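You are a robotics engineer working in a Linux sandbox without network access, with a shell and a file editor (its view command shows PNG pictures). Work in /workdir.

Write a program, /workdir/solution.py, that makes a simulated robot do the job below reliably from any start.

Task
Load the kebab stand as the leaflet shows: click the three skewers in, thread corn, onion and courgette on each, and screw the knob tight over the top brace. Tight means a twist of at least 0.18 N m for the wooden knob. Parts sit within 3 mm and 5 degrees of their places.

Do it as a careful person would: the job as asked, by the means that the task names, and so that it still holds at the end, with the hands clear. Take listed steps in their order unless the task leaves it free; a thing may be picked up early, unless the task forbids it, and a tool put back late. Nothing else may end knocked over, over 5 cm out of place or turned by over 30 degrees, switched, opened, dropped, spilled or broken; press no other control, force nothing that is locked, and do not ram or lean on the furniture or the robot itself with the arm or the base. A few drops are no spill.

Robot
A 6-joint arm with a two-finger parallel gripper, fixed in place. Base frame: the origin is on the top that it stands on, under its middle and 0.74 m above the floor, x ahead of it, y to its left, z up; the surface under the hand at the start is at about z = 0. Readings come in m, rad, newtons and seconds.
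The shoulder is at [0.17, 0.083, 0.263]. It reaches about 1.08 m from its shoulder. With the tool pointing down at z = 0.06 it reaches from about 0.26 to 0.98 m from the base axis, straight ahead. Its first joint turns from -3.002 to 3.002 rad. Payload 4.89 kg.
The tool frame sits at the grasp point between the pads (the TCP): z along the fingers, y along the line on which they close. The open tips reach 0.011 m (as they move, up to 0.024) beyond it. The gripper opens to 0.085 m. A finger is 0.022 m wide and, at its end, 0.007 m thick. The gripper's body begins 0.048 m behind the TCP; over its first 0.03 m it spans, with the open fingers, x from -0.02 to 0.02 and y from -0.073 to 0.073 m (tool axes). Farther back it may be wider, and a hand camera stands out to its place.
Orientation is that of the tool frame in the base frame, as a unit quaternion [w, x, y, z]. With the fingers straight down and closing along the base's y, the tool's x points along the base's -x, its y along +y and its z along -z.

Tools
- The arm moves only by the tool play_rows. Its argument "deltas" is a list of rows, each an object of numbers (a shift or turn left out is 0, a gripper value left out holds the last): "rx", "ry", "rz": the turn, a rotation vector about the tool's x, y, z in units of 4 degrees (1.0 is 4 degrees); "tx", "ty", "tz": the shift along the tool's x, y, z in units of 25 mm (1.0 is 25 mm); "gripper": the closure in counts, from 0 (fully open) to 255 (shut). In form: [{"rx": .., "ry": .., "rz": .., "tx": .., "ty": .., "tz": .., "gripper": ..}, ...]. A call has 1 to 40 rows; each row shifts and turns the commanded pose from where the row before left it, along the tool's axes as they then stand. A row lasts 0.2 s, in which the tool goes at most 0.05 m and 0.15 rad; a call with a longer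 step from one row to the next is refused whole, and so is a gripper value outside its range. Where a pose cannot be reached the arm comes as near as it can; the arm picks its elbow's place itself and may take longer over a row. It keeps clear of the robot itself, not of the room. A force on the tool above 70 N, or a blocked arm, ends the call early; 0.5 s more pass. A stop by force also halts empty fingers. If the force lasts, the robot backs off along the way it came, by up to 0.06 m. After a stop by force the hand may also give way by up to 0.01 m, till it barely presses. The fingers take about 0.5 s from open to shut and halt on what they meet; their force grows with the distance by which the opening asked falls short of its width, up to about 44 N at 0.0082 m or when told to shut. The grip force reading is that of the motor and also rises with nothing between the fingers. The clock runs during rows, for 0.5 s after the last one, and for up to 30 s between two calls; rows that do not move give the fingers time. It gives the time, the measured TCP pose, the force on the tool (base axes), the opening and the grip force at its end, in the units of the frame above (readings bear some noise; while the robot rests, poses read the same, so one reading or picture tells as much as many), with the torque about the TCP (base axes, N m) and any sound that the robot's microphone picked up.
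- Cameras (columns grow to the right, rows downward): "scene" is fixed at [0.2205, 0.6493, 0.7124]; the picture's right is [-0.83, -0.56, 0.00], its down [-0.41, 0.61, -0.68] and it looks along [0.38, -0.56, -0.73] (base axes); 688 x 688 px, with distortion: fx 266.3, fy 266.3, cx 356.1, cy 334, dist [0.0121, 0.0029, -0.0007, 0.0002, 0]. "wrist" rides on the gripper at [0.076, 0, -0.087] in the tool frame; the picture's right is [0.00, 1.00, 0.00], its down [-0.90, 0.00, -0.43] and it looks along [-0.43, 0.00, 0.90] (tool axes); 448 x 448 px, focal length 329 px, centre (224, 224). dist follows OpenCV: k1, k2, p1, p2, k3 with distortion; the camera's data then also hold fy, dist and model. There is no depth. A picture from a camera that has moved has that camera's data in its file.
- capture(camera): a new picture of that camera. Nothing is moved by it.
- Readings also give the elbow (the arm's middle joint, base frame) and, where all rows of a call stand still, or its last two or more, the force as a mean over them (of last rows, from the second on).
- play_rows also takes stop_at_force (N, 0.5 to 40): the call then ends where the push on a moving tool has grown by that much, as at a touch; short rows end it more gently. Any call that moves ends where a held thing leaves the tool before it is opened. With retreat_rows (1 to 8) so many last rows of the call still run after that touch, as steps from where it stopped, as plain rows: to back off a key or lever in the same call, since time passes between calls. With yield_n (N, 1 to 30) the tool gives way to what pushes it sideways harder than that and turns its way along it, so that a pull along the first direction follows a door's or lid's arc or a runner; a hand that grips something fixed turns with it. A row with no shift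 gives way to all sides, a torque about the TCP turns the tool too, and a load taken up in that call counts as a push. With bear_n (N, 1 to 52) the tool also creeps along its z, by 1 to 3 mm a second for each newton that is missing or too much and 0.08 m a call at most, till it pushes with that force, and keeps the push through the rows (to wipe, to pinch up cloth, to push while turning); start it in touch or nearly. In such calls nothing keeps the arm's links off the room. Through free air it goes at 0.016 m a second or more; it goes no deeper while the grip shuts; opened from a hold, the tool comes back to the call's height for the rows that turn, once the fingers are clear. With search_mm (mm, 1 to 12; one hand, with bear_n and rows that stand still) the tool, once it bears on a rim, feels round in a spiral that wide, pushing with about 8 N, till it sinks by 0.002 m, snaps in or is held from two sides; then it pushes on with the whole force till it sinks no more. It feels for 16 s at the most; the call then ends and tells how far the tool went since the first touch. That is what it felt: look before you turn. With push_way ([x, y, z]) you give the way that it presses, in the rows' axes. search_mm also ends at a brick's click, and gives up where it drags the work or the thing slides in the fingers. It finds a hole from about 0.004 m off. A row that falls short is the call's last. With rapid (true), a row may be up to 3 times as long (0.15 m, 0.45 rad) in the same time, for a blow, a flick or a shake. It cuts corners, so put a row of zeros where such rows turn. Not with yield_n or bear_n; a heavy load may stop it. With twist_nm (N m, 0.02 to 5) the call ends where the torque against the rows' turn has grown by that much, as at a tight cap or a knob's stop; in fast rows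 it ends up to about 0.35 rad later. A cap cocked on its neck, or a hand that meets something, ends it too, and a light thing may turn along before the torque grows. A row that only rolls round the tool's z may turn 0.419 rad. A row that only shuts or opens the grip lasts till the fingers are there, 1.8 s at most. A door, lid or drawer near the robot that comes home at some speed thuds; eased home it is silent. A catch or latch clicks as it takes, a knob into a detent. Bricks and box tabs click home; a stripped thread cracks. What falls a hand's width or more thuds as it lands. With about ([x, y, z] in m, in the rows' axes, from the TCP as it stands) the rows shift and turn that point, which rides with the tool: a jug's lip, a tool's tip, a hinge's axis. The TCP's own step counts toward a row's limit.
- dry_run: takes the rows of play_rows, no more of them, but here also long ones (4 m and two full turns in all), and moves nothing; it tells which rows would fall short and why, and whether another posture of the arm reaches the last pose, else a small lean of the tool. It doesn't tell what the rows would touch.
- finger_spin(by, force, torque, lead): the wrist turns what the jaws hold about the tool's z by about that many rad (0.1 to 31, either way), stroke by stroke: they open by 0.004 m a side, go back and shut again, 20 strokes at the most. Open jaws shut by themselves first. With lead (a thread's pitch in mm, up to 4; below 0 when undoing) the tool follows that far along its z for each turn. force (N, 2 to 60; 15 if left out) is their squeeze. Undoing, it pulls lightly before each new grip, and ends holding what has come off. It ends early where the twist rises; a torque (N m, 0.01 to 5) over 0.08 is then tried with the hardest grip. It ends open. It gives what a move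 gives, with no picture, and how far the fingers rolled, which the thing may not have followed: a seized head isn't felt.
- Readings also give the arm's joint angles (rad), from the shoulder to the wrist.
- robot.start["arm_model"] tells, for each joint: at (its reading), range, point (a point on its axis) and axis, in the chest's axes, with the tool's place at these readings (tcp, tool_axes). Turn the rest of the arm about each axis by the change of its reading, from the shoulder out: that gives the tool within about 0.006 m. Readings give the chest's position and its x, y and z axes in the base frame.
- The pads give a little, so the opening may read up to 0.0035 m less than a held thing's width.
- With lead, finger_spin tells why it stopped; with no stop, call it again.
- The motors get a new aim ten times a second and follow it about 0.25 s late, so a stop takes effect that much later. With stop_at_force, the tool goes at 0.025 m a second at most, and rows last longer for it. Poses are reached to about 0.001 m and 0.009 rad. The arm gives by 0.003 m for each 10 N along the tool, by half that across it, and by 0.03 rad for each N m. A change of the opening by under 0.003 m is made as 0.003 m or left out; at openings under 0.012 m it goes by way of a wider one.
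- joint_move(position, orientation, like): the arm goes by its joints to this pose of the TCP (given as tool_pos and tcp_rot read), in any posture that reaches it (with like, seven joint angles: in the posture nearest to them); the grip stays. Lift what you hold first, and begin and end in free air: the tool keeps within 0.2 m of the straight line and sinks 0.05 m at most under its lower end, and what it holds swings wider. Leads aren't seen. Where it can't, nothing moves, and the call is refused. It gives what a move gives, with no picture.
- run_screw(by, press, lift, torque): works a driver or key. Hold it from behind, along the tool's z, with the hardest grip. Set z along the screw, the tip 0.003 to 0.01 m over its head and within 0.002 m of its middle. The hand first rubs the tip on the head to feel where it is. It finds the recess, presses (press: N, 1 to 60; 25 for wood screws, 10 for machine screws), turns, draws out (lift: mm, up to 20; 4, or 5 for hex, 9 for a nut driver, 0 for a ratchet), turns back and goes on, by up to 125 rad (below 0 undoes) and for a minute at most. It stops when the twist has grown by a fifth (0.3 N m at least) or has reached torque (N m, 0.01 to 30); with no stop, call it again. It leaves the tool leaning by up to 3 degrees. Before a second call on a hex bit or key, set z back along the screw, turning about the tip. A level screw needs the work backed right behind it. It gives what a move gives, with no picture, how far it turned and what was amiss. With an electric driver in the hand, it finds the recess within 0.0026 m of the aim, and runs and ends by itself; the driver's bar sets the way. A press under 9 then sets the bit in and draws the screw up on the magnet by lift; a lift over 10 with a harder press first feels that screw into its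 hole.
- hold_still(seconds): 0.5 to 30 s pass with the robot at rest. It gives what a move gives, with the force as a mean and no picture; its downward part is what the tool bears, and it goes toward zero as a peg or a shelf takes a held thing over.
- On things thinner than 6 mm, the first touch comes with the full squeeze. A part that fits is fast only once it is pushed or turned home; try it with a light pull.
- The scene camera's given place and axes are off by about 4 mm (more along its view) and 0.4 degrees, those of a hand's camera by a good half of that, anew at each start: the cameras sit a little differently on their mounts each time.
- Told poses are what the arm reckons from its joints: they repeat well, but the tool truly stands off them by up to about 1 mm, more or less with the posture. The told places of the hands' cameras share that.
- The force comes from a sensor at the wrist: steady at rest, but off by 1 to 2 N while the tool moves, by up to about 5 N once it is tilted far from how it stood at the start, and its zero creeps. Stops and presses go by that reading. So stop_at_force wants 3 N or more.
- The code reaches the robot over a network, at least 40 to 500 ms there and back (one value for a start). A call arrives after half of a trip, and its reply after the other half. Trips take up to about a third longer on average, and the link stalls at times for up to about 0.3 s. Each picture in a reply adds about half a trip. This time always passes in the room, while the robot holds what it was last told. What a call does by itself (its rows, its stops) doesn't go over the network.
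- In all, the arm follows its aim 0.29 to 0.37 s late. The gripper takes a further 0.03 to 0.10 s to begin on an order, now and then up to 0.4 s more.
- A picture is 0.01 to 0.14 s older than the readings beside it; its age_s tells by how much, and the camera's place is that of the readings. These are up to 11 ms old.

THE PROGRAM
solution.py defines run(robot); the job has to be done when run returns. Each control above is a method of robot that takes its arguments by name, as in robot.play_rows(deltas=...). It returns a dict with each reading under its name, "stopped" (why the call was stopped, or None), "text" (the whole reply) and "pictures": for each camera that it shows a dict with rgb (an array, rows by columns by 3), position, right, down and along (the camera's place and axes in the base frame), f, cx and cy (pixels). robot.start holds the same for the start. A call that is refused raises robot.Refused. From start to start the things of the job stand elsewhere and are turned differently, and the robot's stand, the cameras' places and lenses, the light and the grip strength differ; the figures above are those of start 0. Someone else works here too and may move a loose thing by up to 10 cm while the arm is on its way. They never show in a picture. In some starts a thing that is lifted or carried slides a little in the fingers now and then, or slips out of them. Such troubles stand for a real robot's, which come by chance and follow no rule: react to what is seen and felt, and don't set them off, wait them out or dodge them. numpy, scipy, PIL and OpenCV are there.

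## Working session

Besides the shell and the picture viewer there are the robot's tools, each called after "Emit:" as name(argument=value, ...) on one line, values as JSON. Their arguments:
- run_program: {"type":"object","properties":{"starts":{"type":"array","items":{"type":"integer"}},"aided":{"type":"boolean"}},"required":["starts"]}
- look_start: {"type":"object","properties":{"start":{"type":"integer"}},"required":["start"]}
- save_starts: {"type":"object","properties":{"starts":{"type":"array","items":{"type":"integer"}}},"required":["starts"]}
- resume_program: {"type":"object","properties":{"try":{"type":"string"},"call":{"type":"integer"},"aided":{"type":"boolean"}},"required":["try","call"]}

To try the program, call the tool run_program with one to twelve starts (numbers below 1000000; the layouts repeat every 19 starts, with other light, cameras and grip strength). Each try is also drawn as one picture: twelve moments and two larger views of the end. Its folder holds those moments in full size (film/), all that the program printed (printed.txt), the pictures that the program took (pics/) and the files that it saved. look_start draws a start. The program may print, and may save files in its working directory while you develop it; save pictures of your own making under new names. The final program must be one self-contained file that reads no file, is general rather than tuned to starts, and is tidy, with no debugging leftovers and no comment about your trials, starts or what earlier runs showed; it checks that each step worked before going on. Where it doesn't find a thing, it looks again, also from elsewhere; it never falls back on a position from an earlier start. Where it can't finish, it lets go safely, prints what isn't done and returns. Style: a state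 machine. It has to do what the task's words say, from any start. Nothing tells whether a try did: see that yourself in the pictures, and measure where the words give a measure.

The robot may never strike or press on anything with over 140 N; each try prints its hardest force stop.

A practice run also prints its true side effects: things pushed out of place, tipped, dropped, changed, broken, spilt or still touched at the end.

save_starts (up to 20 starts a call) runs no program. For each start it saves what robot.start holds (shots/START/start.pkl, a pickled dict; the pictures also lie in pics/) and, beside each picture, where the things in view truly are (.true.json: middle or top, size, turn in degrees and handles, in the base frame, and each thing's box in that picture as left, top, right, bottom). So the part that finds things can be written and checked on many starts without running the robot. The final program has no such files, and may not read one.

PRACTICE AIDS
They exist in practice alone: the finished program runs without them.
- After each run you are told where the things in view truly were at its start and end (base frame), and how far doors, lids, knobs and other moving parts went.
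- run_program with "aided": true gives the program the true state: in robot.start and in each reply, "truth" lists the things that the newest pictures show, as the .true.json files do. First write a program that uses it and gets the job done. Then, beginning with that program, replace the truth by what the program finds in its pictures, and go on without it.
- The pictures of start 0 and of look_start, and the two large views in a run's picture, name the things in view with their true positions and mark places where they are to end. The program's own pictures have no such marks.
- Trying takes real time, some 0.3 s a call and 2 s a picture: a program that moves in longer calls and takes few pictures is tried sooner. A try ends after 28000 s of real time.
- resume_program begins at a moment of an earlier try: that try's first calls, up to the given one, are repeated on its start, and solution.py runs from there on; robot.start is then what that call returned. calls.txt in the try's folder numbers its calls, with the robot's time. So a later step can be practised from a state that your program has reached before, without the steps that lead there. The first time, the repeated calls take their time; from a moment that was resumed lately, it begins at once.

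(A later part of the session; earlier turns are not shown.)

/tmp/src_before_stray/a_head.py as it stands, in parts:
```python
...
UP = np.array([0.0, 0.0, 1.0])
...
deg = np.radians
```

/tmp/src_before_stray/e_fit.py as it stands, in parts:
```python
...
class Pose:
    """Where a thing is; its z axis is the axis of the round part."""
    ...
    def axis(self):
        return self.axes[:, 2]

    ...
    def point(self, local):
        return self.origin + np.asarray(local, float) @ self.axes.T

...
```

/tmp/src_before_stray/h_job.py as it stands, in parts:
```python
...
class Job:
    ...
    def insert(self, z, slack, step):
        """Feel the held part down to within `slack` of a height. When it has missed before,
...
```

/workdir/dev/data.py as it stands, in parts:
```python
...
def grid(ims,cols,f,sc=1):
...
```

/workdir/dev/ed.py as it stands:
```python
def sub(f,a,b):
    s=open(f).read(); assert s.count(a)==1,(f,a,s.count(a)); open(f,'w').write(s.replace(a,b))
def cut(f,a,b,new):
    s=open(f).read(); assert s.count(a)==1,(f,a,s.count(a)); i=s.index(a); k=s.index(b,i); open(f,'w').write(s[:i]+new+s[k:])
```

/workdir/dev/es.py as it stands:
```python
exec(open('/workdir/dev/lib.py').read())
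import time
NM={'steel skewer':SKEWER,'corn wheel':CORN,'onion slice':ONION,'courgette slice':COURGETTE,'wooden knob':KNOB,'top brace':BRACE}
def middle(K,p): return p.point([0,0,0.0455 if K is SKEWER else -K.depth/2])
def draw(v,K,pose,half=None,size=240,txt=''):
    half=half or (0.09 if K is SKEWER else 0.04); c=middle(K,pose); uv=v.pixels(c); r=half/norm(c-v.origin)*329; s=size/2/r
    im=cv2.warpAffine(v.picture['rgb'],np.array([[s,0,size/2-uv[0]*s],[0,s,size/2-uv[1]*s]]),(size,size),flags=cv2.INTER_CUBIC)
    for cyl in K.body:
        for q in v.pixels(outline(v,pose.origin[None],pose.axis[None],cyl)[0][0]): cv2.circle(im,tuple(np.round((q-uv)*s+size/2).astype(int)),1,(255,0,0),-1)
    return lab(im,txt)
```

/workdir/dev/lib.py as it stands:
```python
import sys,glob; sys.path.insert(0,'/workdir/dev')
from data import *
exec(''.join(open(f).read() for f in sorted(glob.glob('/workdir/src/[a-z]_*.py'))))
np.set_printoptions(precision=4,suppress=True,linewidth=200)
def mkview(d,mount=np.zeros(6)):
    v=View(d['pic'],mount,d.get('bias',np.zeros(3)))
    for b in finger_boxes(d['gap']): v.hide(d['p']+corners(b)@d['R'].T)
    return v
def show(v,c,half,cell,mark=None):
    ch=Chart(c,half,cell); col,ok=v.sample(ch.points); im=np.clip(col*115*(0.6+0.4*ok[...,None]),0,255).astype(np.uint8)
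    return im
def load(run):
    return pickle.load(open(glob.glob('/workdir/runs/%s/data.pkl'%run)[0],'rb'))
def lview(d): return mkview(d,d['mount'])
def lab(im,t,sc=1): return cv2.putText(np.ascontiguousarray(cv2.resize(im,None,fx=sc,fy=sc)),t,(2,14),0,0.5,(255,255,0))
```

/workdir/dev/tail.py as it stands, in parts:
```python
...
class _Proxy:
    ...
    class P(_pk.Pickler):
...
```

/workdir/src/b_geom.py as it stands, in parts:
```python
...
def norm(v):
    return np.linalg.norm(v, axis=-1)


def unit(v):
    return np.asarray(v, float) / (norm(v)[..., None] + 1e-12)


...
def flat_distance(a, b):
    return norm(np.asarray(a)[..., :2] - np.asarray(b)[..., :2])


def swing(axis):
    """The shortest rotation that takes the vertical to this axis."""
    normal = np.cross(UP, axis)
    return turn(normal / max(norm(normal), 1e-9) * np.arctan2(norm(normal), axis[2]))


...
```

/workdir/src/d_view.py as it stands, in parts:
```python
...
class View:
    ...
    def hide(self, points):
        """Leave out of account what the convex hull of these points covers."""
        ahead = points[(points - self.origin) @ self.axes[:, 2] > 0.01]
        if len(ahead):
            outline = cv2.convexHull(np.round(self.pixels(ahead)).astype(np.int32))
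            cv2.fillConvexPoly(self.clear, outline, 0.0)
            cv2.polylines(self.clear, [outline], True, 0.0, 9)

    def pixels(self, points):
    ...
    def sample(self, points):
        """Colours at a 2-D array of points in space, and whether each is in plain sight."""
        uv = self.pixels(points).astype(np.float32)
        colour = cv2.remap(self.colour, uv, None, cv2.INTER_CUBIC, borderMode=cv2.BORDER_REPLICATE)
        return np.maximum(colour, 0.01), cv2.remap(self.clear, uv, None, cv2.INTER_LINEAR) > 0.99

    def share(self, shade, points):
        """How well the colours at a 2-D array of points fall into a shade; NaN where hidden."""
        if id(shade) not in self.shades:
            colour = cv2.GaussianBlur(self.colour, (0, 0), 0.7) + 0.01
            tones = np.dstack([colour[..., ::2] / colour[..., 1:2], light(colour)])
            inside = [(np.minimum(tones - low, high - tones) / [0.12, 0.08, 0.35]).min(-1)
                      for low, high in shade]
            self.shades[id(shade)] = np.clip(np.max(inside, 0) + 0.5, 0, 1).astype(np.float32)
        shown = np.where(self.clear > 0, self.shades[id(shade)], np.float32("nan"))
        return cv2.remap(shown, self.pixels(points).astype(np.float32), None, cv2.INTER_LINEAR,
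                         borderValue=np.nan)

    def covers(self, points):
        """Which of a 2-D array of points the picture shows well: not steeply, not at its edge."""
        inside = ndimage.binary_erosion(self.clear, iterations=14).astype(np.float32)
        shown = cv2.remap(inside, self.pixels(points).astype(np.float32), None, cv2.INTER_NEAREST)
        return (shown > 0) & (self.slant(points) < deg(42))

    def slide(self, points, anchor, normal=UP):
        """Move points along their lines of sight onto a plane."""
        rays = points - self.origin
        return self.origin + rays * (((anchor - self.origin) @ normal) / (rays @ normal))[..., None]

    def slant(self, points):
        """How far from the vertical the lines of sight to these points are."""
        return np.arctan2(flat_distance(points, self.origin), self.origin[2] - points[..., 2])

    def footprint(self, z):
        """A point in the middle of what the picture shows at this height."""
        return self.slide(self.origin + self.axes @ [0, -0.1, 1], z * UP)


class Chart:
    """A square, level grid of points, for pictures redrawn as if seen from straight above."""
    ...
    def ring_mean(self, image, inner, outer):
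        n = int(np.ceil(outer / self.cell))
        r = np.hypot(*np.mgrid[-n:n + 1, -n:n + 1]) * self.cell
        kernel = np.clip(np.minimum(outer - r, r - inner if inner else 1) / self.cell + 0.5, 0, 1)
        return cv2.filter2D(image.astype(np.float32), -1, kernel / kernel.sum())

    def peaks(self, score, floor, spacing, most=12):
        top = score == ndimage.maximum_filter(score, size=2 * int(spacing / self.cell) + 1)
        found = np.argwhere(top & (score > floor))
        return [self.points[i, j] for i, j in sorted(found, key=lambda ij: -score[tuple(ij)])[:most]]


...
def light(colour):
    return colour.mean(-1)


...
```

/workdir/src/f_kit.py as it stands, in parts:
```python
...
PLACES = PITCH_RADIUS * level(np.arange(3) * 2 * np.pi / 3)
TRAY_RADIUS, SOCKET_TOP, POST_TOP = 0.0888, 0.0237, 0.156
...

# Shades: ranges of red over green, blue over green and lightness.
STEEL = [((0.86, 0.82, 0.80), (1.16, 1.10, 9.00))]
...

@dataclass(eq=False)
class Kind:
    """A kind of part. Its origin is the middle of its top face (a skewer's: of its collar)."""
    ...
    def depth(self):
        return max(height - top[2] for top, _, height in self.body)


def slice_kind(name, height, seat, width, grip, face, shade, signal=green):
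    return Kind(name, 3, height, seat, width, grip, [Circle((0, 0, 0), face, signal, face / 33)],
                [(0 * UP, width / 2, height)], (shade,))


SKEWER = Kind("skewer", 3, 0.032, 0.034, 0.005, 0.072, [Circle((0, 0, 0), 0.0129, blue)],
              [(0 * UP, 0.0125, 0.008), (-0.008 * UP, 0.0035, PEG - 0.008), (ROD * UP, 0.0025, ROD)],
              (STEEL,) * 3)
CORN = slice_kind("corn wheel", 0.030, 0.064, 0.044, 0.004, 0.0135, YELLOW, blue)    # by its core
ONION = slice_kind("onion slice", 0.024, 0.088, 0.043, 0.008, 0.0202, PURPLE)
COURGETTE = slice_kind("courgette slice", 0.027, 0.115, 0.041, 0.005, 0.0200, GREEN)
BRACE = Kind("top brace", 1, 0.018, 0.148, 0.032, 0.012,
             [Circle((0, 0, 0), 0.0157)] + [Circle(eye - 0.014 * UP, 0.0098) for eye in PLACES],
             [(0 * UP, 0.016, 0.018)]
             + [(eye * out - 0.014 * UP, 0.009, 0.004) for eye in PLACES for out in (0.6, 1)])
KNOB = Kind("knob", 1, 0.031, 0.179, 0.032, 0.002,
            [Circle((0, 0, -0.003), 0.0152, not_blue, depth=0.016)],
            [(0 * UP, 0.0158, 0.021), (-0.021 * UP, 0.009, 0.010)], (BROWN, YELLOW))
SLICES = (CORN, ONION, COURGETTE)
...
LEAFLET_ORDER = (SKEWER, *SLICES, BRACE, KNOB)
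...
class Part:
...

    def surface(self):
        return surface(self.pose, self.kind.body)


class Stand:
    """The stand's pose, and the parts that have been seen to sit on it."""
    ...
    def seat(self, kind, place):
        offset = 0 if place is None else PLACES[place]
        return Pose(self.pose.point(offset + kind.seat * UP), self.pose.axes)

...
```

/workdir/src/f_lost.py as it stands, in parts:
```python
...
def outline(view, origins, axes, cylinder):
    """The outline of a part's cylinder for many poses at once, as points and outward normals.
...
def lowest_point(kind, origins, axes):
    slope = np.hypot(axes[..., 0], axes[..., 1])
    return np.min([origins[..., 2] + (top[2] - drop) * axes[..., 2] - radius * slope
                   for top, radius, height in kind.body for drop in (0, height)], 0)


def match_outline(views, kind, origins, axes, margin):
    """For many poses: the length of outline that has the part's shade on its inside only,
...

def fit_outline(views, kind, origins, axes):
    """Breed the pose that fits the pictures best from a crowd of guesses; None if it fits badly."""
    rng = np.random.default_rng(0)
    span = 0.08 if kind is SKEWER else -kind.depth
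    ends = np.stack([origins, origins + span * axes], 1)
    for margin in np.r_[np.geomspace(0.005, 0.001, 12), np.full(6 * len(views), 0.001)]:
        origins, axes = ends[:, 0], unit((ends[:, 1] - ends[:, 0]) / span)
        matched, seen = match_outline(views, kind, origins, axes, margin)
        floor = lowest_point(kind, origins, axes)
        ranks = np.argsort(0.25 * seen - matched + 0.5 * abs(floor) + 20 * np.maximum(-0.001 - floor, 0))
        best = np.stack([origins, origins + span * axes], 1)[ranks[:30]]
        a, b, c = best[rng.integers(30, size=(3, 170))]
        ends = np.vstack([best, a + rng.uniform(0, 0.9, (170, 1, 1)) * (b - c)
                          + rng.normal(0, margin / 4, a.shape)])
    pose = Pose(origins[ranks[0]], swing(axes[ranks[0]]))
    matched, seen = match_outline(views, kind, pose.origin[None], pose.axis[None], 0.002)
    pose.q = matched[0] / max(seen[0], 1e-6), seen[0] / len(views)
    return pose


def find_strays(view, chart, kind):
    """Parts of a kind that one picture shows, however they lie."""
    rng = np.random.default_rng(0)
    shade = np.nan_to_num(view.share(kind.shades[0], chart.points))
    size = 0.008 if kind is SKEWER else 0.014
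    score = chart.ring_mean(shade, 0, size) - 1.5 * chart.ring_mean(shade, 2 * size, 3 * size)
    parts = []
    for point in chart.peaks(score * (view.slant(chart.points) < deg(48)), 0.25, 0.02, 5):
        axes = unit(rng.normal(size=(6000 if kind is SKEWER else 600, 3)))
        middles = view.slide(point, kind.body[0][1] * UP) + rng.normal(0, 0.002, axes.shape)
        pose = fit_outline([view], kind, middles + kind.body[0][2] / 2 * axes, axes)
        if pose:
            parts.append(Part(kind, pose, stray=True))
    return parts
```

View /workdir/dev/v.png

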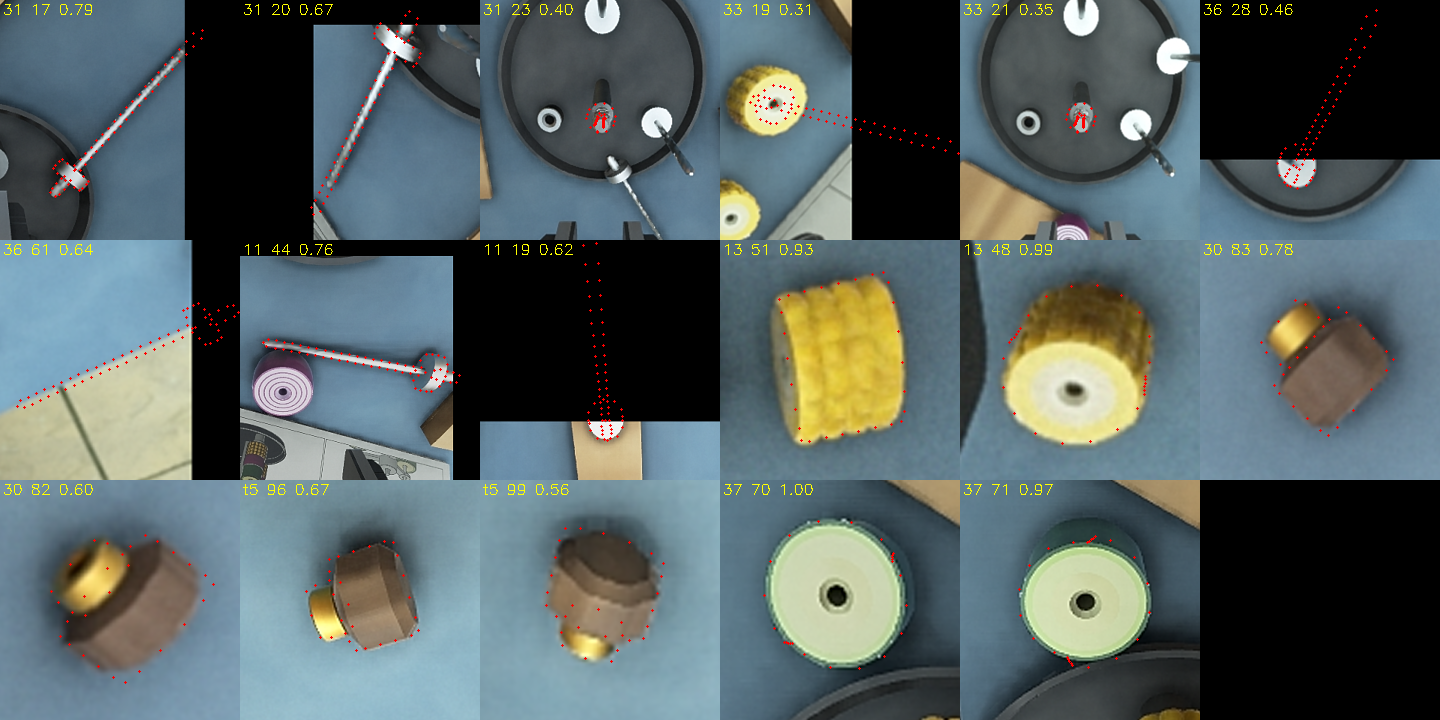

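```bash
cd /workdir; python3 - <<'E'
import sys; sys.path.insert(0,'/workdir/dev')
from ed import *
f='src/f_kit.py'
cut(f,"# Shades: ranges","@dataclass(eq=False)\nclass Kind","")
sub(f,"(STEEL,) * 3)","(STEEL, STEEL, thin))")
sub(f,"[(0 * UP, 0.0158, 0.021), (-0.021 * UP, 0.009, 0.010)]","[(-0.001 * UP, 0.0155, 0.020), (-0.021 * UP, 0.009, 0.010)]")
f='src/d_view.py'
cut(f,"    def share(self, shade","    def covers(self, points):",'''    def share(self, shade, points):
        """How well a 2-D array of points matches a shade, from 0 to 1; NaN where hidden."""
        if shade not in self.shades:
            self.shades[shade] = np.float32(shade(cv2.GaussianBlur(self.colour, (0, 0), 0.7) + 0.01))
        shown = np.where(self.clear > 0, self.shades[shade], np.float32("nan"))
        return cv2.remap(shown, self.pixels(points).astype(np.float32), None, cv2.INTER_LINEAR,
                         borderValue=np.nan)

''')
open(f,'a').write('''

def shade_of(*ranges):
    """A test for colours within any of these ranges of red/green, blue/green and lightness."""
    def shade(colour):
        tones = np.dstack([colour[..., ::2] / colour[..., 1:2], light(colour)])
        inside = [(np.minimum(tones - low, high - tones) / [0.12, 0.08, 0.35]).min(-1)
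                  for low, high in ranges]
        return np.clip(np.max(inside, 0) + 0.5, 0, 1)
    return shade


def thin(colour):
    """A test for narrow things, lighter or darker than what is on both sides of them."""
    ground = cv2.medianBlur(np.uint8(np.clip(100 * colour, 0, 255)), 25) / 100
    return np.clip(norm(colour - ground) / 0.3 - 0.35, 0, 1)


STEEL = shade_of(((0.86, 0.82, 0.80), (1.16, 1.10, 9.00)))
YELLOW = shade_of(((0.90, 0.00, 0.20), (1.60, 0.60, 9.00)), ((0.95, 0.00, 1.30), (1.11, 0.80, 9.00)))
PURPLE = shade_of(((0.92, 1.03, 0.15), (3.00, 3.00, 9.00)))
GREEN = shade_of(((0.00, 0.40, 0.15), (1.02, 0.93, 9.00)), ((0.00, 0.40, 0.10), (0.68, 1.10, 0.70)))
BROWN = shade_of(((0.98, 0.76, 0.10), (1.45, 1.02, 1.05)))
''')
f='src/f_kit.py'
cut(f,"    def surface(self):\n        body = [(0.02","\n\n# ----",'''    def columns(self):
        """Points on the post and at each socket, each with what it carries."""
        for place, offset in [(None, 0), *enumerate(PLACES)]:
            bare = (POST_TOP * UP, 0.006, POST_TOP) if place is None else (offset + SOCKET_TOP * UP, 0.01, 0.01)
            yield np.vstack([surface(self.pose, [bare])]
                            + [surface(self.seat(kind, at), kind.body) for kind, at in self.loads if at == place])

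    def surface(self):
        return np.vstack([surface(self.pose, [(0.018 * UP, TRAY_RADIUS, 0.018)]), *self.columns()])
''')
f='src/f_lost.py'
sub(f,"pose.q = matched[0] / max(seen[0], 1e-6), seen[0] / len(views)","pose.q = matched[0] / max(seen[0], 1e-6), seen[0] / sum(norm(outline(v, pose.origin[None], pose.axis[None], c)[1]).sum() for v in views for c in kind.body)")
open(f,'a').write('''

def measure_stray(views, sightings, kind):
    """A fallen part's pose from several pictures, given how each of them alone shows it."""
    rng = np.random.default_rng(0)
    ends = []
    for view, pose in zip(views, sightings):
        rays = pose.point([0 * UP, 0.08 * UP if kind is SKEWER else kind.depth * UP]) - view.origin
        depth = 1 + rng.normal(0, 0.04, (400, 1, 1)) + rng.normal(0, 0.05, (400, 2, 1)) * [[0], [1]]
        ends.append(view.origin + depth * rays)
    first, second = np.vstack(ends).swapaxes(0, 1)
    axes = unit(second - first)
    if kind is not SKEWER:
        middles = first - kind.depth / 2 * axes
        axes[::2] = unit(rng.normal(size=axes[::2].shape))
        first = middles + kind.depth / 2 * axes
    return fit_outline(views, kind, first, axes)
''')
open('dev/es.py','a').write('''
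def masked(d,K,keep):
    v=lview(d)
    if d['stand']:
        st=Stand(Pose(*d['stand'][:2])); st.loads=[(next(k for k in LEAFLET_ORDER if k.name==n),p) for n,p in d['stand'][2]]
        for c in st.columns(): v.hide(c)
    for t in d['truth']:
        k=NM.get(t['name']); c=np.array(t['centre'])
        if k and t['tilt']<3 and flat_distance(c,keep)>0.015 and not (d['stand'] and flat_distance(c,d['stand'][0])<0.06):
            v.hide(surface(Pose(c-middle(k,Pose(np.zeros(3)))),k.body))
    return v
CASES=[('027_start31',SKEWER,(0.664,-0.397,0.014),15),('027_start33',SKEWER,(0.264,0.646,0.077),18),('027_start36',SKEWER,(0.961,-0.4,0.021),22),('025_start11',SKEWER,(0.66,-0.393,0.008),10),('025_start7',SKEWER,(0.841,-0.361,0.022),10),
 ('025_start13',CORN,(0.627,-0.182,0.021),20),('025_start13',ONION,(0.665,-0.216,0.021),20),('025_start7',ONION,(0.341,-0.566,0.021),20),('027_start30',KNOB,(0.636,-0.099,0.016),81),('024_start5',KNOB,(0.978,-0.329,0.016),78),('025_start13',KNOB,(0.977,-0.385,0.016),20),('027_start37',COURGETTE,(0.495,-0.362,0.014),68)]
''')
E
cat > /tmp/t1.py <<'E'
exec(open('/workdir/dev/es.py').read())
ims=[]
for r,K,c,a in CASES:
    L=load(r)['log']; c=np.array(c); used=[]; S=[]; out=[]; fp=[]
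    for i,d in enumerate(L[:110]):
        T=[t for t in d['truth'] if NM.get(t['name']) is K and norm(t['centre']-c)<0.004]
        if i<a or not T or d['held'] or any(norm(d['p']-q)<0.03 for q in used): continue
        v=masked(d,K,c)
        if not v.covers(c[None,None])[0,0]: continue
        used.append(d['p']); F=find_strays(v,Chart(v.footprint(0.02),0.3,0.0015),K)
        G=[p for p in F if norm(middle(K,p.pose)-c)<0.03]; fp+=[p.pose.q[0] for p in F if p not in G and p.pose.q[1]>0.6]
        if G:
            p=max(G,key=lambda p:p.pose.q[0]); S.append((norm(v.origin-c),v,p.pose)); out.append('%.2f:%.2f/%.1f t%.0f'%(norm(v.origin-c),*p.pose.q,np.degrees(p.pose.tilt)))
        else: out.append('%.2f:-'%norm(v.origin-c))
        tilt=T[0]['tilt']
        if len(used)>=7: break
    print(r,K.name,tilt,' | '.join(out),'FP',np.round(sorted(fp)[::-1][:4],2))
    S=sorted(S,key=lambda s:s[0])[:3]
    if len(S)>1:
        p=measure_stray([s[1] for s in S],[s[2] for s in S],K); print('     multi',np.round(p.q,2),(1e3*(middle(K,p)-c)).round(1),round(np.degrees(p.tilt),1))
        ims+=[draw(s[1],K,p,txt=r[-2:]) for s in S[:2]]
grid(ims,6,'/workdir/dev/v.png',1.0)
E
python3 /tmp/t1.py
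```

```text
027_start31 skewer 100 0.26:- | 0.27:- | 0.40:0.29/0.9 t69 | 0.53:- | 0.44:0.33/0.8 t73 | 0.57:- | 0.47:0.32/1.0 t95 FP [0.32 0.31 0.28 0.26]
     multi [0.3  0.89] [ 0.3 -4.8 21. ] 72.0
027_start33 skewer 0 0.23:0.62/1.0 t0 | 0.32:- | 0.36:0.21/1.0 t23 | 0.41:0.39/1.0 t14 | 0.40:0.13/1.0 t15 FP [0.55 0.29 0.29 0.24]
     multi [0.42 1.  ] [-0.6  0.1  5.1] 0.3
027_start36 skewer 107 0.41:0.28/1.0 t83 | 0.51:- | 0.51:- | 0.48:0.20/1.0 t93 | 0.55:0.25/1.0 t94 | 0.55:0.22/1.0 t80 | 0.54:0.41/1.0 t97 FP [0.53 0.42 0.38 0.29]
     multi [0.35 1.  ] [-1.1  0.8  2.6] 108.4
025_start11 skewer 95 0.42:0.47/0.8 t97 | 0.32:0.32/0.7 t97 | 0.28:- | 0.43:0.25/0.8 t96 | 0.33:- | 0.28:0.27/0.8 t90 | 0.41:0.37/0.8 t95 FP [0.56 0.33 0.33 0.23]
     multi [0.31 0.73] [-0.3 -0.5  5.9] 90.0
025_start7 skewer 107 0.43:0.29/1.0 t85 | 0.34:0.34/0.8 t66 | 0.24:- | 0.42:0.34/1.0 t85 | 0.34:0.35/1.0 t87 | 0.30:0.42/0.7 t60 | 0.43:0.36/1.0 t92 FP [0.28 0.24 0.24 0.23]
     multi [0.36 0.95] [ 0.1 -1.2  3.9] 106.9
025_start13 corn wheel 90 0.39:0.98/1.0 t87 | 0.31:0.76/1.0 t85 | 0.41:0.84/1.0 t102 | 0.33:0.93/1.0 t87 | 0.45:0.92/1.0 t88 | 0.37:0.94/1.0 t87 FP []
     multi [0.8 1. ] [ 0.4 -1.3  1.1] 88.3
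025_start13 onion slice 27 0.40:0.96/1.0 t36 | 0.31:0.99/1.0 t25 | 0.52:0.88/0.8 t34 | 0.45:0.98/1.0 t21 | 0.55:0.77/1.0 t147 | 0.51:0.83/0.9 t131 FP []
     multi [0.83 1.  ] [-1.8 -1.5 10.8] 31.1
025_start7 onion slice 90 0.44:0.84/1.0 t36 | 0.35:0.99/1.0 t89 FP []
     multi [0.88 1.  ] [-1.3  0.5  2.2] 88.3
027_start30 knob 90 0.39:0.70/1.0 t51 | 0.27:0.83/1.0 t96 | 0.36:0.78/1.0 t88 | 0.43:0.63/1.0 t80 | 0.47:0.66/1.0 t56 FP [0.25 0.19 0.18 0.16]
     multi [0.7 1. ] [-0.2  0.3  1.9] 87.5
024_start5 knob 90 0.30:0.73/1.0 t96 | 0.43:0.62/1.0 t66 | 0.43:0.62/1.0 t142 | 0.58:0.67/1.0 t99 | 0.18:0.66/1.0 t94 FP [0.18 0.14 0.04]
     multi [0.59 1.  ] [-2.4  1.1  2. ] 96.7
025_start13 knob 180 0.45:0.81/1.0 t172 | 0.55:0.63/1.0 t175 | 0.51:0.75/1.0 t173 FP [0.31 0.26 0.17 0.15]
     multi [0.69 1.  ] [-3.7  0.9  6.9] 172.1
027_start37 courgette slice 0 0.38:0.79/0.9 t173 | 0.28:0.92/1.0 t166 | 0.19:0.73/1.0 t172 FP [0.19]
     multi [0.79 1.  ] [ 1.  -0.3  2.7] 173.8
```

View /workdir/dev/v.png

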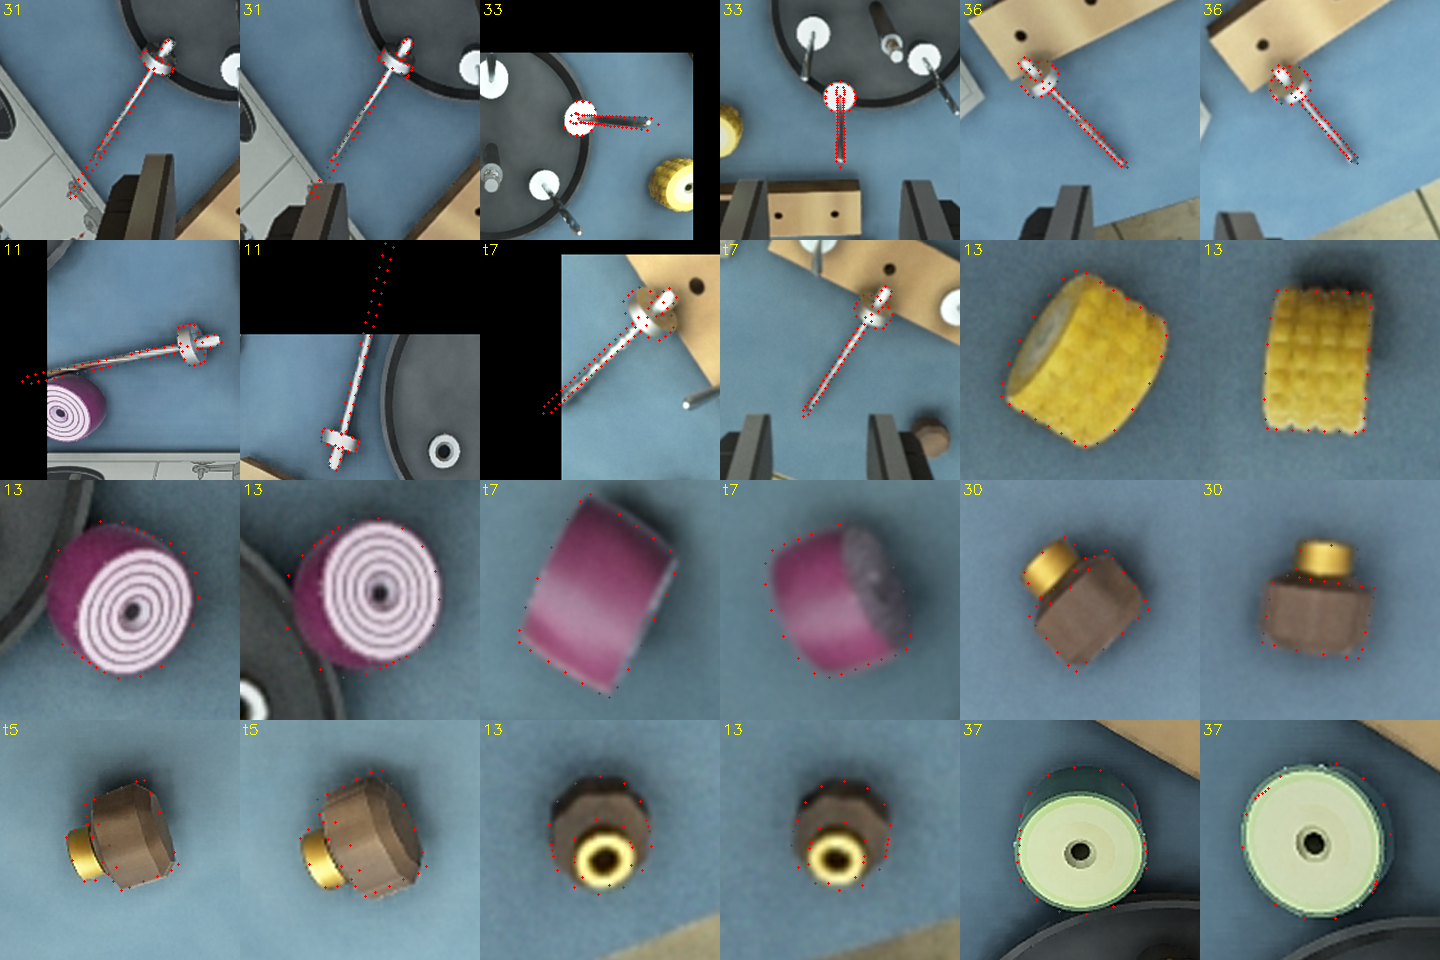

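```bash
cd /workdir; python3 - <<'E'
import sys; sys.path.insert(0,'/workdir/dev')
from ed import *
f='src/d_view.py'
sub(f,"    return np.clip(norm(colour - ground) / 0.3 - 0.35, 0, 1)","""    contrast = cv2.GaussianBlur(norm(colour - ground), (0, 0), 0.8)
    return np.clip(3 * contrast / np.maximum(cv2.dilate(contrast, np.ones((7, 7))), 0.3) - 1, 0, 1)""")
E
python3 - <<'E'
exec(open('/workdir/dev/es.py').read())
ims=[]
for r,c,i in [('027_start31',(0.664,-0.397,0.014),17),('027_start31',(0.664,-0.397,0.014),23),('027_start36',(0.961,-0.4,0.021),28),('025_start11',(0.66,-0.393,0.008),44),('027_start33',(0.264,0.646,0.077),21)]:
    d=load(r)['log'][i]; v=lview(d); ch=Chart(np.array(c),0.09,0.0006)
    ims.append(np.clip(v.sample(ch.points)[0]*115,0,255).astype(np.uint8))
    ims.append(np.uint8(255*np.dstack([np.nan_to_num(v.share(s,ch.points)) for s in (thin,STEEL,STEEL)])))
grid(ims,4,'/workdir/dev/v.png',1.0)
E
python3 - <<'E'
import sys; sys.path.insert(0,'/workdir/dev')
from ed import *
sub('/tmp/t1.py',"for r,K,c,a in CASES:","for r,K,c,a in CASES[:5]:"); sub('/tmp/t1.py',"dev/v.png","dev/w.png")
E
python3 /tmp/t1.py
```

```text
027_start31 skewer 100 0.26:- | 0.27:- | 0.40:0.53/0.9 t70 | 0.53:- | 0.44:0.52/0.8 t74 | 0.57:- | 0.47:0.51/1.0 t98 FP [0.46 0.36 0.34 0.31]
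     multi [0.54 1.  ] [-2.7  3.   5.5] 105.3
027_start33 skewer 0 0.23:- | 0.32:- | 0.36:- | 0.41:- | 0.40:0.11/0.9 t26 FP [0.61 0.53 0.47 0.43]
027_start36 skewer 107 0.41:- | 0.51:- | 0.51:0.52/0.9 t59 | 0.48:- | 0.55:- | 0.55:- | 0.54:0.39/1.0 t62 FP [0.45 0.42 0.37 0.35]
     multi [0.34 0.98] [-10.4   7.1  14.9] 62.3
025_start11 skewer 95 0.42:0.72/0.8 t99 | 0.32:0.49/0.7 t96 | 0.28:- | 0.43:0.51/0.7 t94 | 0.33:- | 0.28:- | 0.41:0.63/0.8 t95 FP [0.55 0.45 0.38 0.28]
     multi [0.61 0.76] [ 0.3 -0.3  1.6] 96.6
025_start7 skewer 107 0.43:0.43/1.0 t100 | 0.34:0.37/1.0 t100 | 0.24:0.21/0.9 t50 | 0.42:0.41/1.0 t85 | 0.34:0.47/1.0 t98 | 0.30:0.37/0.7 t73 | 0.43:0.43/1.0 t96 FP [0.3  0.25 0.25 0.15]
     multi [0.27 0.97] [-1.   0.5  1.4] 108.9
```

View /workdir/dev/v.png

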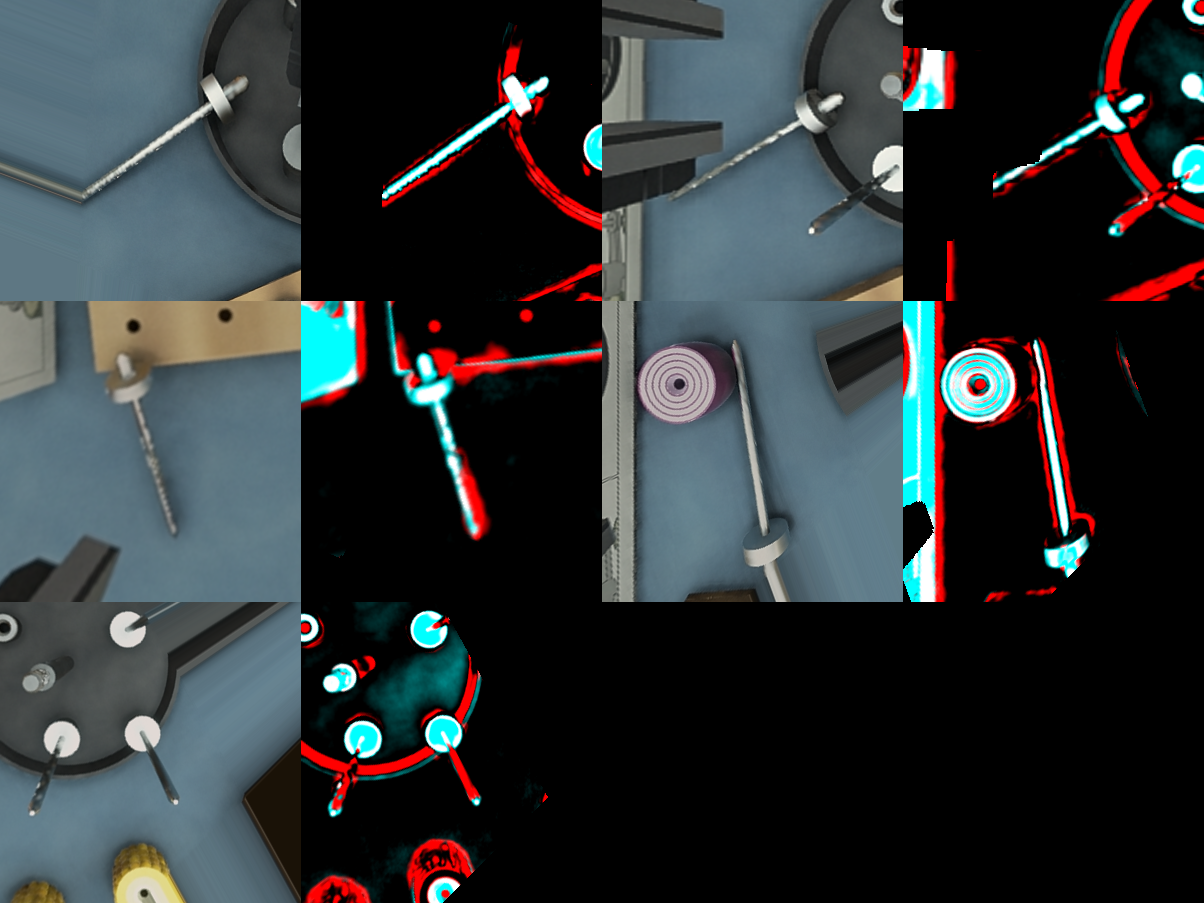

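```bash
cd /workdir; python3 - <<'E'
import sys; sys.path.insert(0,'/workdir/dev')
from ed import *
f='src/d_view.py'
cut(f,"def thin(colour):","STEEL = ",'''def thin(colour):
    """A test for narrow things that differ from the ground by more than a shadow does."""
    ground = cv2.medianBlur(np.uint8(np.clip(100 * colour, 1, 255)), 25) / 100
    shadow = np.clip(light(colour) / light(ground), 0.65, 1)[..., None]
    contrast = cv2.GaussianBlur(norm(colour - shadow * ground), (0, 0), 0.7)
    return np.clip(3 * contrast / np.maximum(cv2.dilate(contrast, np.ones((5, 5))), 0.25) - 0.8, 0, 1)


''')
sub('src/f_lost.py',"0.25, 0.02, 5)","0.2, 0.015, 10)")
sub('dev/es.py',"v.hide(surface(Pose(c-middle(k,Pose(np.zeros(3)))),k.body))","v.hide(surface(Pose(c-middle(k,Pose(np.zeros(3)))),k.body if k is not BRACE else [(0*UP,0.075,0.018)]))")
E
python3 /tmp/t1.py
```

```text
027_start31 skewer 100 0.26:0.56/0.8 t73 | 0.27:0.52/0.9 t95 | 0.40:0.62/1.0 t95 | 0.53:0.53/1.0 t96 | 0.44:0.69/0.8 t75 | 0.57:0.56/1.0 t95 | 0.47:0.61/1.0 t96 FP [0.77 0.52 0.51 0.44]
     multi [0.7  0.77] [-0.8  0.7  1.3] 101.7
027_start33 skewer 0 0.23:0.44/0.9 t18 | 0.32:0.37/0.9 t29 | 0.36:0.36/1.0 t32 | 0.41:- | 0.40:- FP [0.41 0.41 0.39 0.37]
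     multi [0.29 0.86] [13.6  5.4  3.3] 18.0
027_start36 skewer 107 0.41:0.56/1.0 t98 | 0.51:0.39/0.9 t97 | 0.51:0.65/1.0 t96 | 0.48:0.46/1.0 t56 | 0.55:0.46/1.0 t97 | 0.55:0.35/1.0 t53 | 0.54:0.56/1.0 t98 FP [0.87 0.51 0.49 0.48]
     multi [0.52 0.94] [0.  0.4 1.1] 107.5
025_start11 skewer 95 0.42:0.74/0.8 t97 | 0.32:0.70/0.7 t95 | 0.28:0.56/0.8 t92 | 0.43:0.72/0.8 t91 | 0.33:0.63/0.8 t92 | 0.28:0.59/0.7 t85 | 0.41:0.71/0.8 t94 FP [0.83 0.58 0.55 0.46]
     multi [0.6  0.75] [-0.4 -0.3  2.4] 94.1
025_start7 skewer 107 0.43:0.57/1.0 t101 | 0.34:0.48/0.8 t65 | 0.24:0.54/0.9 t89 | 0.42:0.56/1.0 t86 | 0.34:0.57/1.0 t68 | 0.30:0.46/0.7 t76 | 0.43:0.58/1.0 t93 FP [0.73 0.61 0.61 0.55]
     multi [0.57 0.96] [-0.2  0.2  0.7] 108.1
```

```bash
cd /workdir; python3 - <<'E'
import sys; sys.path.insert(0,'/workdir/dev')
from ed import *
f='src/f_lost.py'
s=open(f).read(); s=s[:s.index("def fit_outline")]
s+='''def fit_outline(views, kind, middles, axes):
    """Breed the pose that fits the pictures best from a crowd of guesses, each the middle of
    the part's thickest cylinder and its axis. None if even that fits badly."""
    rng = np.random.default_rng(0)
    lever = 0.08 if kind is SKEWER else 0.025
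    crowd = np.hstack([middles, lever * axes])
    for margin in np.r_[np.geomspace(0.004, 0.001, 10), np.full(8 * len(views), 0.001)]:
        axes = unit(crowd[:, 3:])
        origins = crowd[:, :3] - kind.middle * axes
        matched, seen = match_outline(views, kind, origins, axes, margin)
        floor = lowest_point(kind, origins, axes)
        ranks = np.argsort(0.2 * seen - matched + 0.3 * abs(floor) + 20 * np.maximum(-0.001 - floor, 0))
        best = np.hstack([crowd[:, :3], lever * axes])[ranks[:30]]
        a, b, c = best[rng.integers(30, size=(3, 170))]
        crowd = np.vstack([best, a + rng.uniform(0, 0.9, (170, 1)) * (b - c)
                           + rng.normal(0, margin / 4, a.shape)])
    pose = Pose(origins[ranks[0]], swing(axes[ranks[0]]))
    matched, seen = match_outline(views, kind, pose.origin[None], pose.axis[None], 0.002)
    whole = len(views) * sum(2 * height + 4 * radius for _, radius, height in kind.body)
    pose.q = matched[0] / max(seen[0], 1e-6), seen[0] / whole
    return pose


def find_strays(view, chart, kind):
    """Parts of a kind that one picture shows, however they lie."""
    rng = np.random.default_rng(0)
    shade = np.nan_to_num(view.share(kind.shades[0], chart.points))
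    size = 0.008 if kind is SKEWER else 0.014
    score = chart.ring_mean(shade, 0, size) - 1.5 * chart.ring_mean(shade, 2 * size, 3 * size)
    parts = []
    for point in chart.peaks(score * (view.slant(chart.points) < deg(48)), 0.2, 0.015, 10):
        axes = unit(rng.normal(size=(6000 if kind is SKEWER else 600, 3)))
        middles = view.slide(point, kind.body[0][1] * UP) + rng.normal(0, 0.002, axes.shape)
        pose = fit_outline([view], kind, middles, axes)
        if pose:
            parts.append(Part(kind, pose, stray=True))
    return parts


def measure_stray(views, sightings, kind):
    """A fallen part's pose from several pictures, given how each of them alone shows it."""
    rng = np.random.default_rng(0)
    middles, axes = [], []
    for view, pose in zip(views, sightings):
        ray = pose.point(kind.middle * UP) - view.origin
        middles.append(view.origin + (1.03 - rng.exponential(0.06, (1500, 1))) * ray)
        axes += [pose.axis + rng.normal(0, 0.6, (1000, 1)) * unit(ray), rng.normal(size=(500, 3))]
    return fit_outline(views, kind, np.vstack(middles), unit(np.vstack(axes)))
'''
open(f,'w').write(s)
sub('src/f_kit.py',"        return max(height - top[2] for top, _, height in self.body)\n",'''        return max(height - top[2] for top, _, height in self.body)

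    @property
    def middle(self):
        """The height of the middle of its first and thickest cylinder."""
        return self.body[0][0][2] - self.body[0][2] / 2
''')
sub('/tmp/t1.py',"fp+=[p.pose.q[0] for p in F if p not in G and p.pose.q[1]>0.6]","fp+=[p.pose.q[0] for p in F if p not in G and p.pose.q[1]>0.55]; FP+=[(p.pose.q[0],draw(v,K,p.pose,txt='%.2f %.2f'%p.pose.q)) for p in F if p not in G and p.pose.q[1]>0.55]")
sub('/tmp/t1.py',"ims=[]\n","ims=[]; FP=[]\n")
open('/tmp/t1.py','a').write("grid([f[1] for f in sorted(FP,key=lambda f:-f[0])[:12]],6,'/workdir/dev/v.png',0.9)\n")
E
python3 /tmp/t1.py
```

```text
027_start31 skewer 100 0.26:0.67/0.7 t95 | 0.27:0.49/0.8 t95 | 0.40:0.62/0.9 t95 | 0.53:0.54/0.9 t98 | 0.44:0.65/0.9 t92 | 0.57:0.56/0.9 t96 | 0.47:0.61/1.0 t95 FP [0.81 0.51 0.5  0.43]
     multi [0.7  0.73] [-0.7  0.3  1.3] 101.7
027_start33 skewer 0 0.23:0.37/0.8 t22 | 0.32:0.35/0.5 t32 | 0.36:0.27/0.5 t33 | 0.41:- | 0.40:0.19/0.4 t15 FP [0.41 0.39 0.38 0.38]
     multi [0.3  0.42] [ -8.4 -17.4   3.5] 22.3
027_start36 skewer 107 0.41:0.56/0.9 t100 | 0.51:0.37/0.8 t93 | 0.51:0.65/1.0 t97 | 0.48:0.46/0.6 t57 | 0.55:0.45/0.9 t94 | 0.55:0.34/0.5 t53 | 0.54:0.57/1.0 t100 FP [0.87 0.69 0.51 0.5 ]
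     multi [0.52 0.79] [0.  0.5 1.3] 107.5
025_start11 skewer 95 0.42:0.74/0.8 t98 | 0.32:0.70/0.7 t96 | 0.28:0.56/0.8 t91 | 0.43:0.72/0.8 t91 | 0.33:0.58/0.7 t72 | 0.28:0.59/0.7 t85 | 0.41:0.72/0.8 t95 FP [0.82 0.58 0.48 0.43]
     multi [0.6  0.73] [-0.5 -0.2  2.7] 94.1
025_start7 skewer 107 0.43:0.54/0.9 t97 | 0.34:0.48/0.8 t64 | 0.24:0.53/0.9 t90 | 0.42:0.56/1.0 t86 | 0.34:0.59/0.9 t98 | 0.30:0.44/0.7 t64 | 0.43:0.58/1.0 t93 FP [0.74 0.65 0.58 0.56]
     multi [0.57 0.85] [-0.3  0.3  0.7] 108.2
```

View /workdir/dev/v.png

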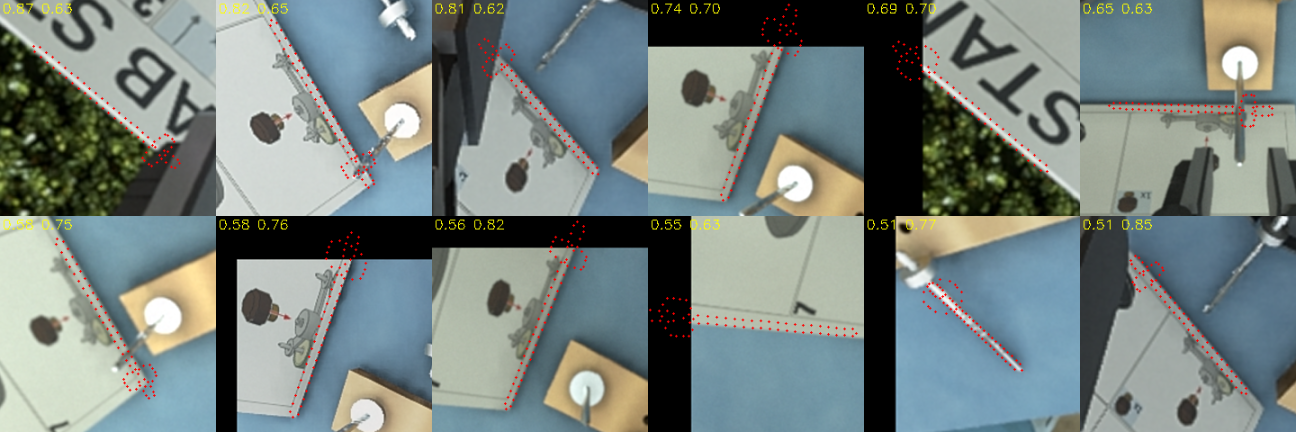

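```bash
cd /workdir; python3 - <<'E'
exec(open('/workdir/dev/es.py').read())
c=np.array((0.264,0.646,0.077)); L=load('027_start33')['log']; ims=[]; P=Pose(c-0.0455*UP)
for i in (19,20,21,22,23,24):
    v=masked(L[i],SKEWER,c); q=[]
    if not v.covers(P.origin[None,None])[0,0]: continue
    for cyl,sh in zip(SKEWER.body,SKEWER.shades):
        pts,n=outline(v,P.origin[None],UP[None],cyl); a=v.share(sh,pts-0.0017*unit(n)); b=v.share(sh,pts+0.002*unit(n)); q.append('%.2f/%.2f'%(np.nanmean(a),np.nanmean(b)))
    print(i,q); ims.append(draw(v,SKEWER,P,0.06,300))
    v.picture=dict(v.picture,rgb=np.uint8(255*np.dstack([v.shades[thin],v.shades[STEEL],v.shades[STEEL]])*v.clear[...,None])); ims.append(draw(v,SKEWER,P,0.06,300))
grid(ims,4,'/workdir/dev/v.png',1.0)
E
```

```text
19 ['0.96/0.14', '1.00/1.00', '0.51/0.24']
21 ['0.95/0.11', '1.00/1.00', '0.66/0.16']
23 ['0.93/0.14', '1.00/0.97', '0.40/0.33']
```

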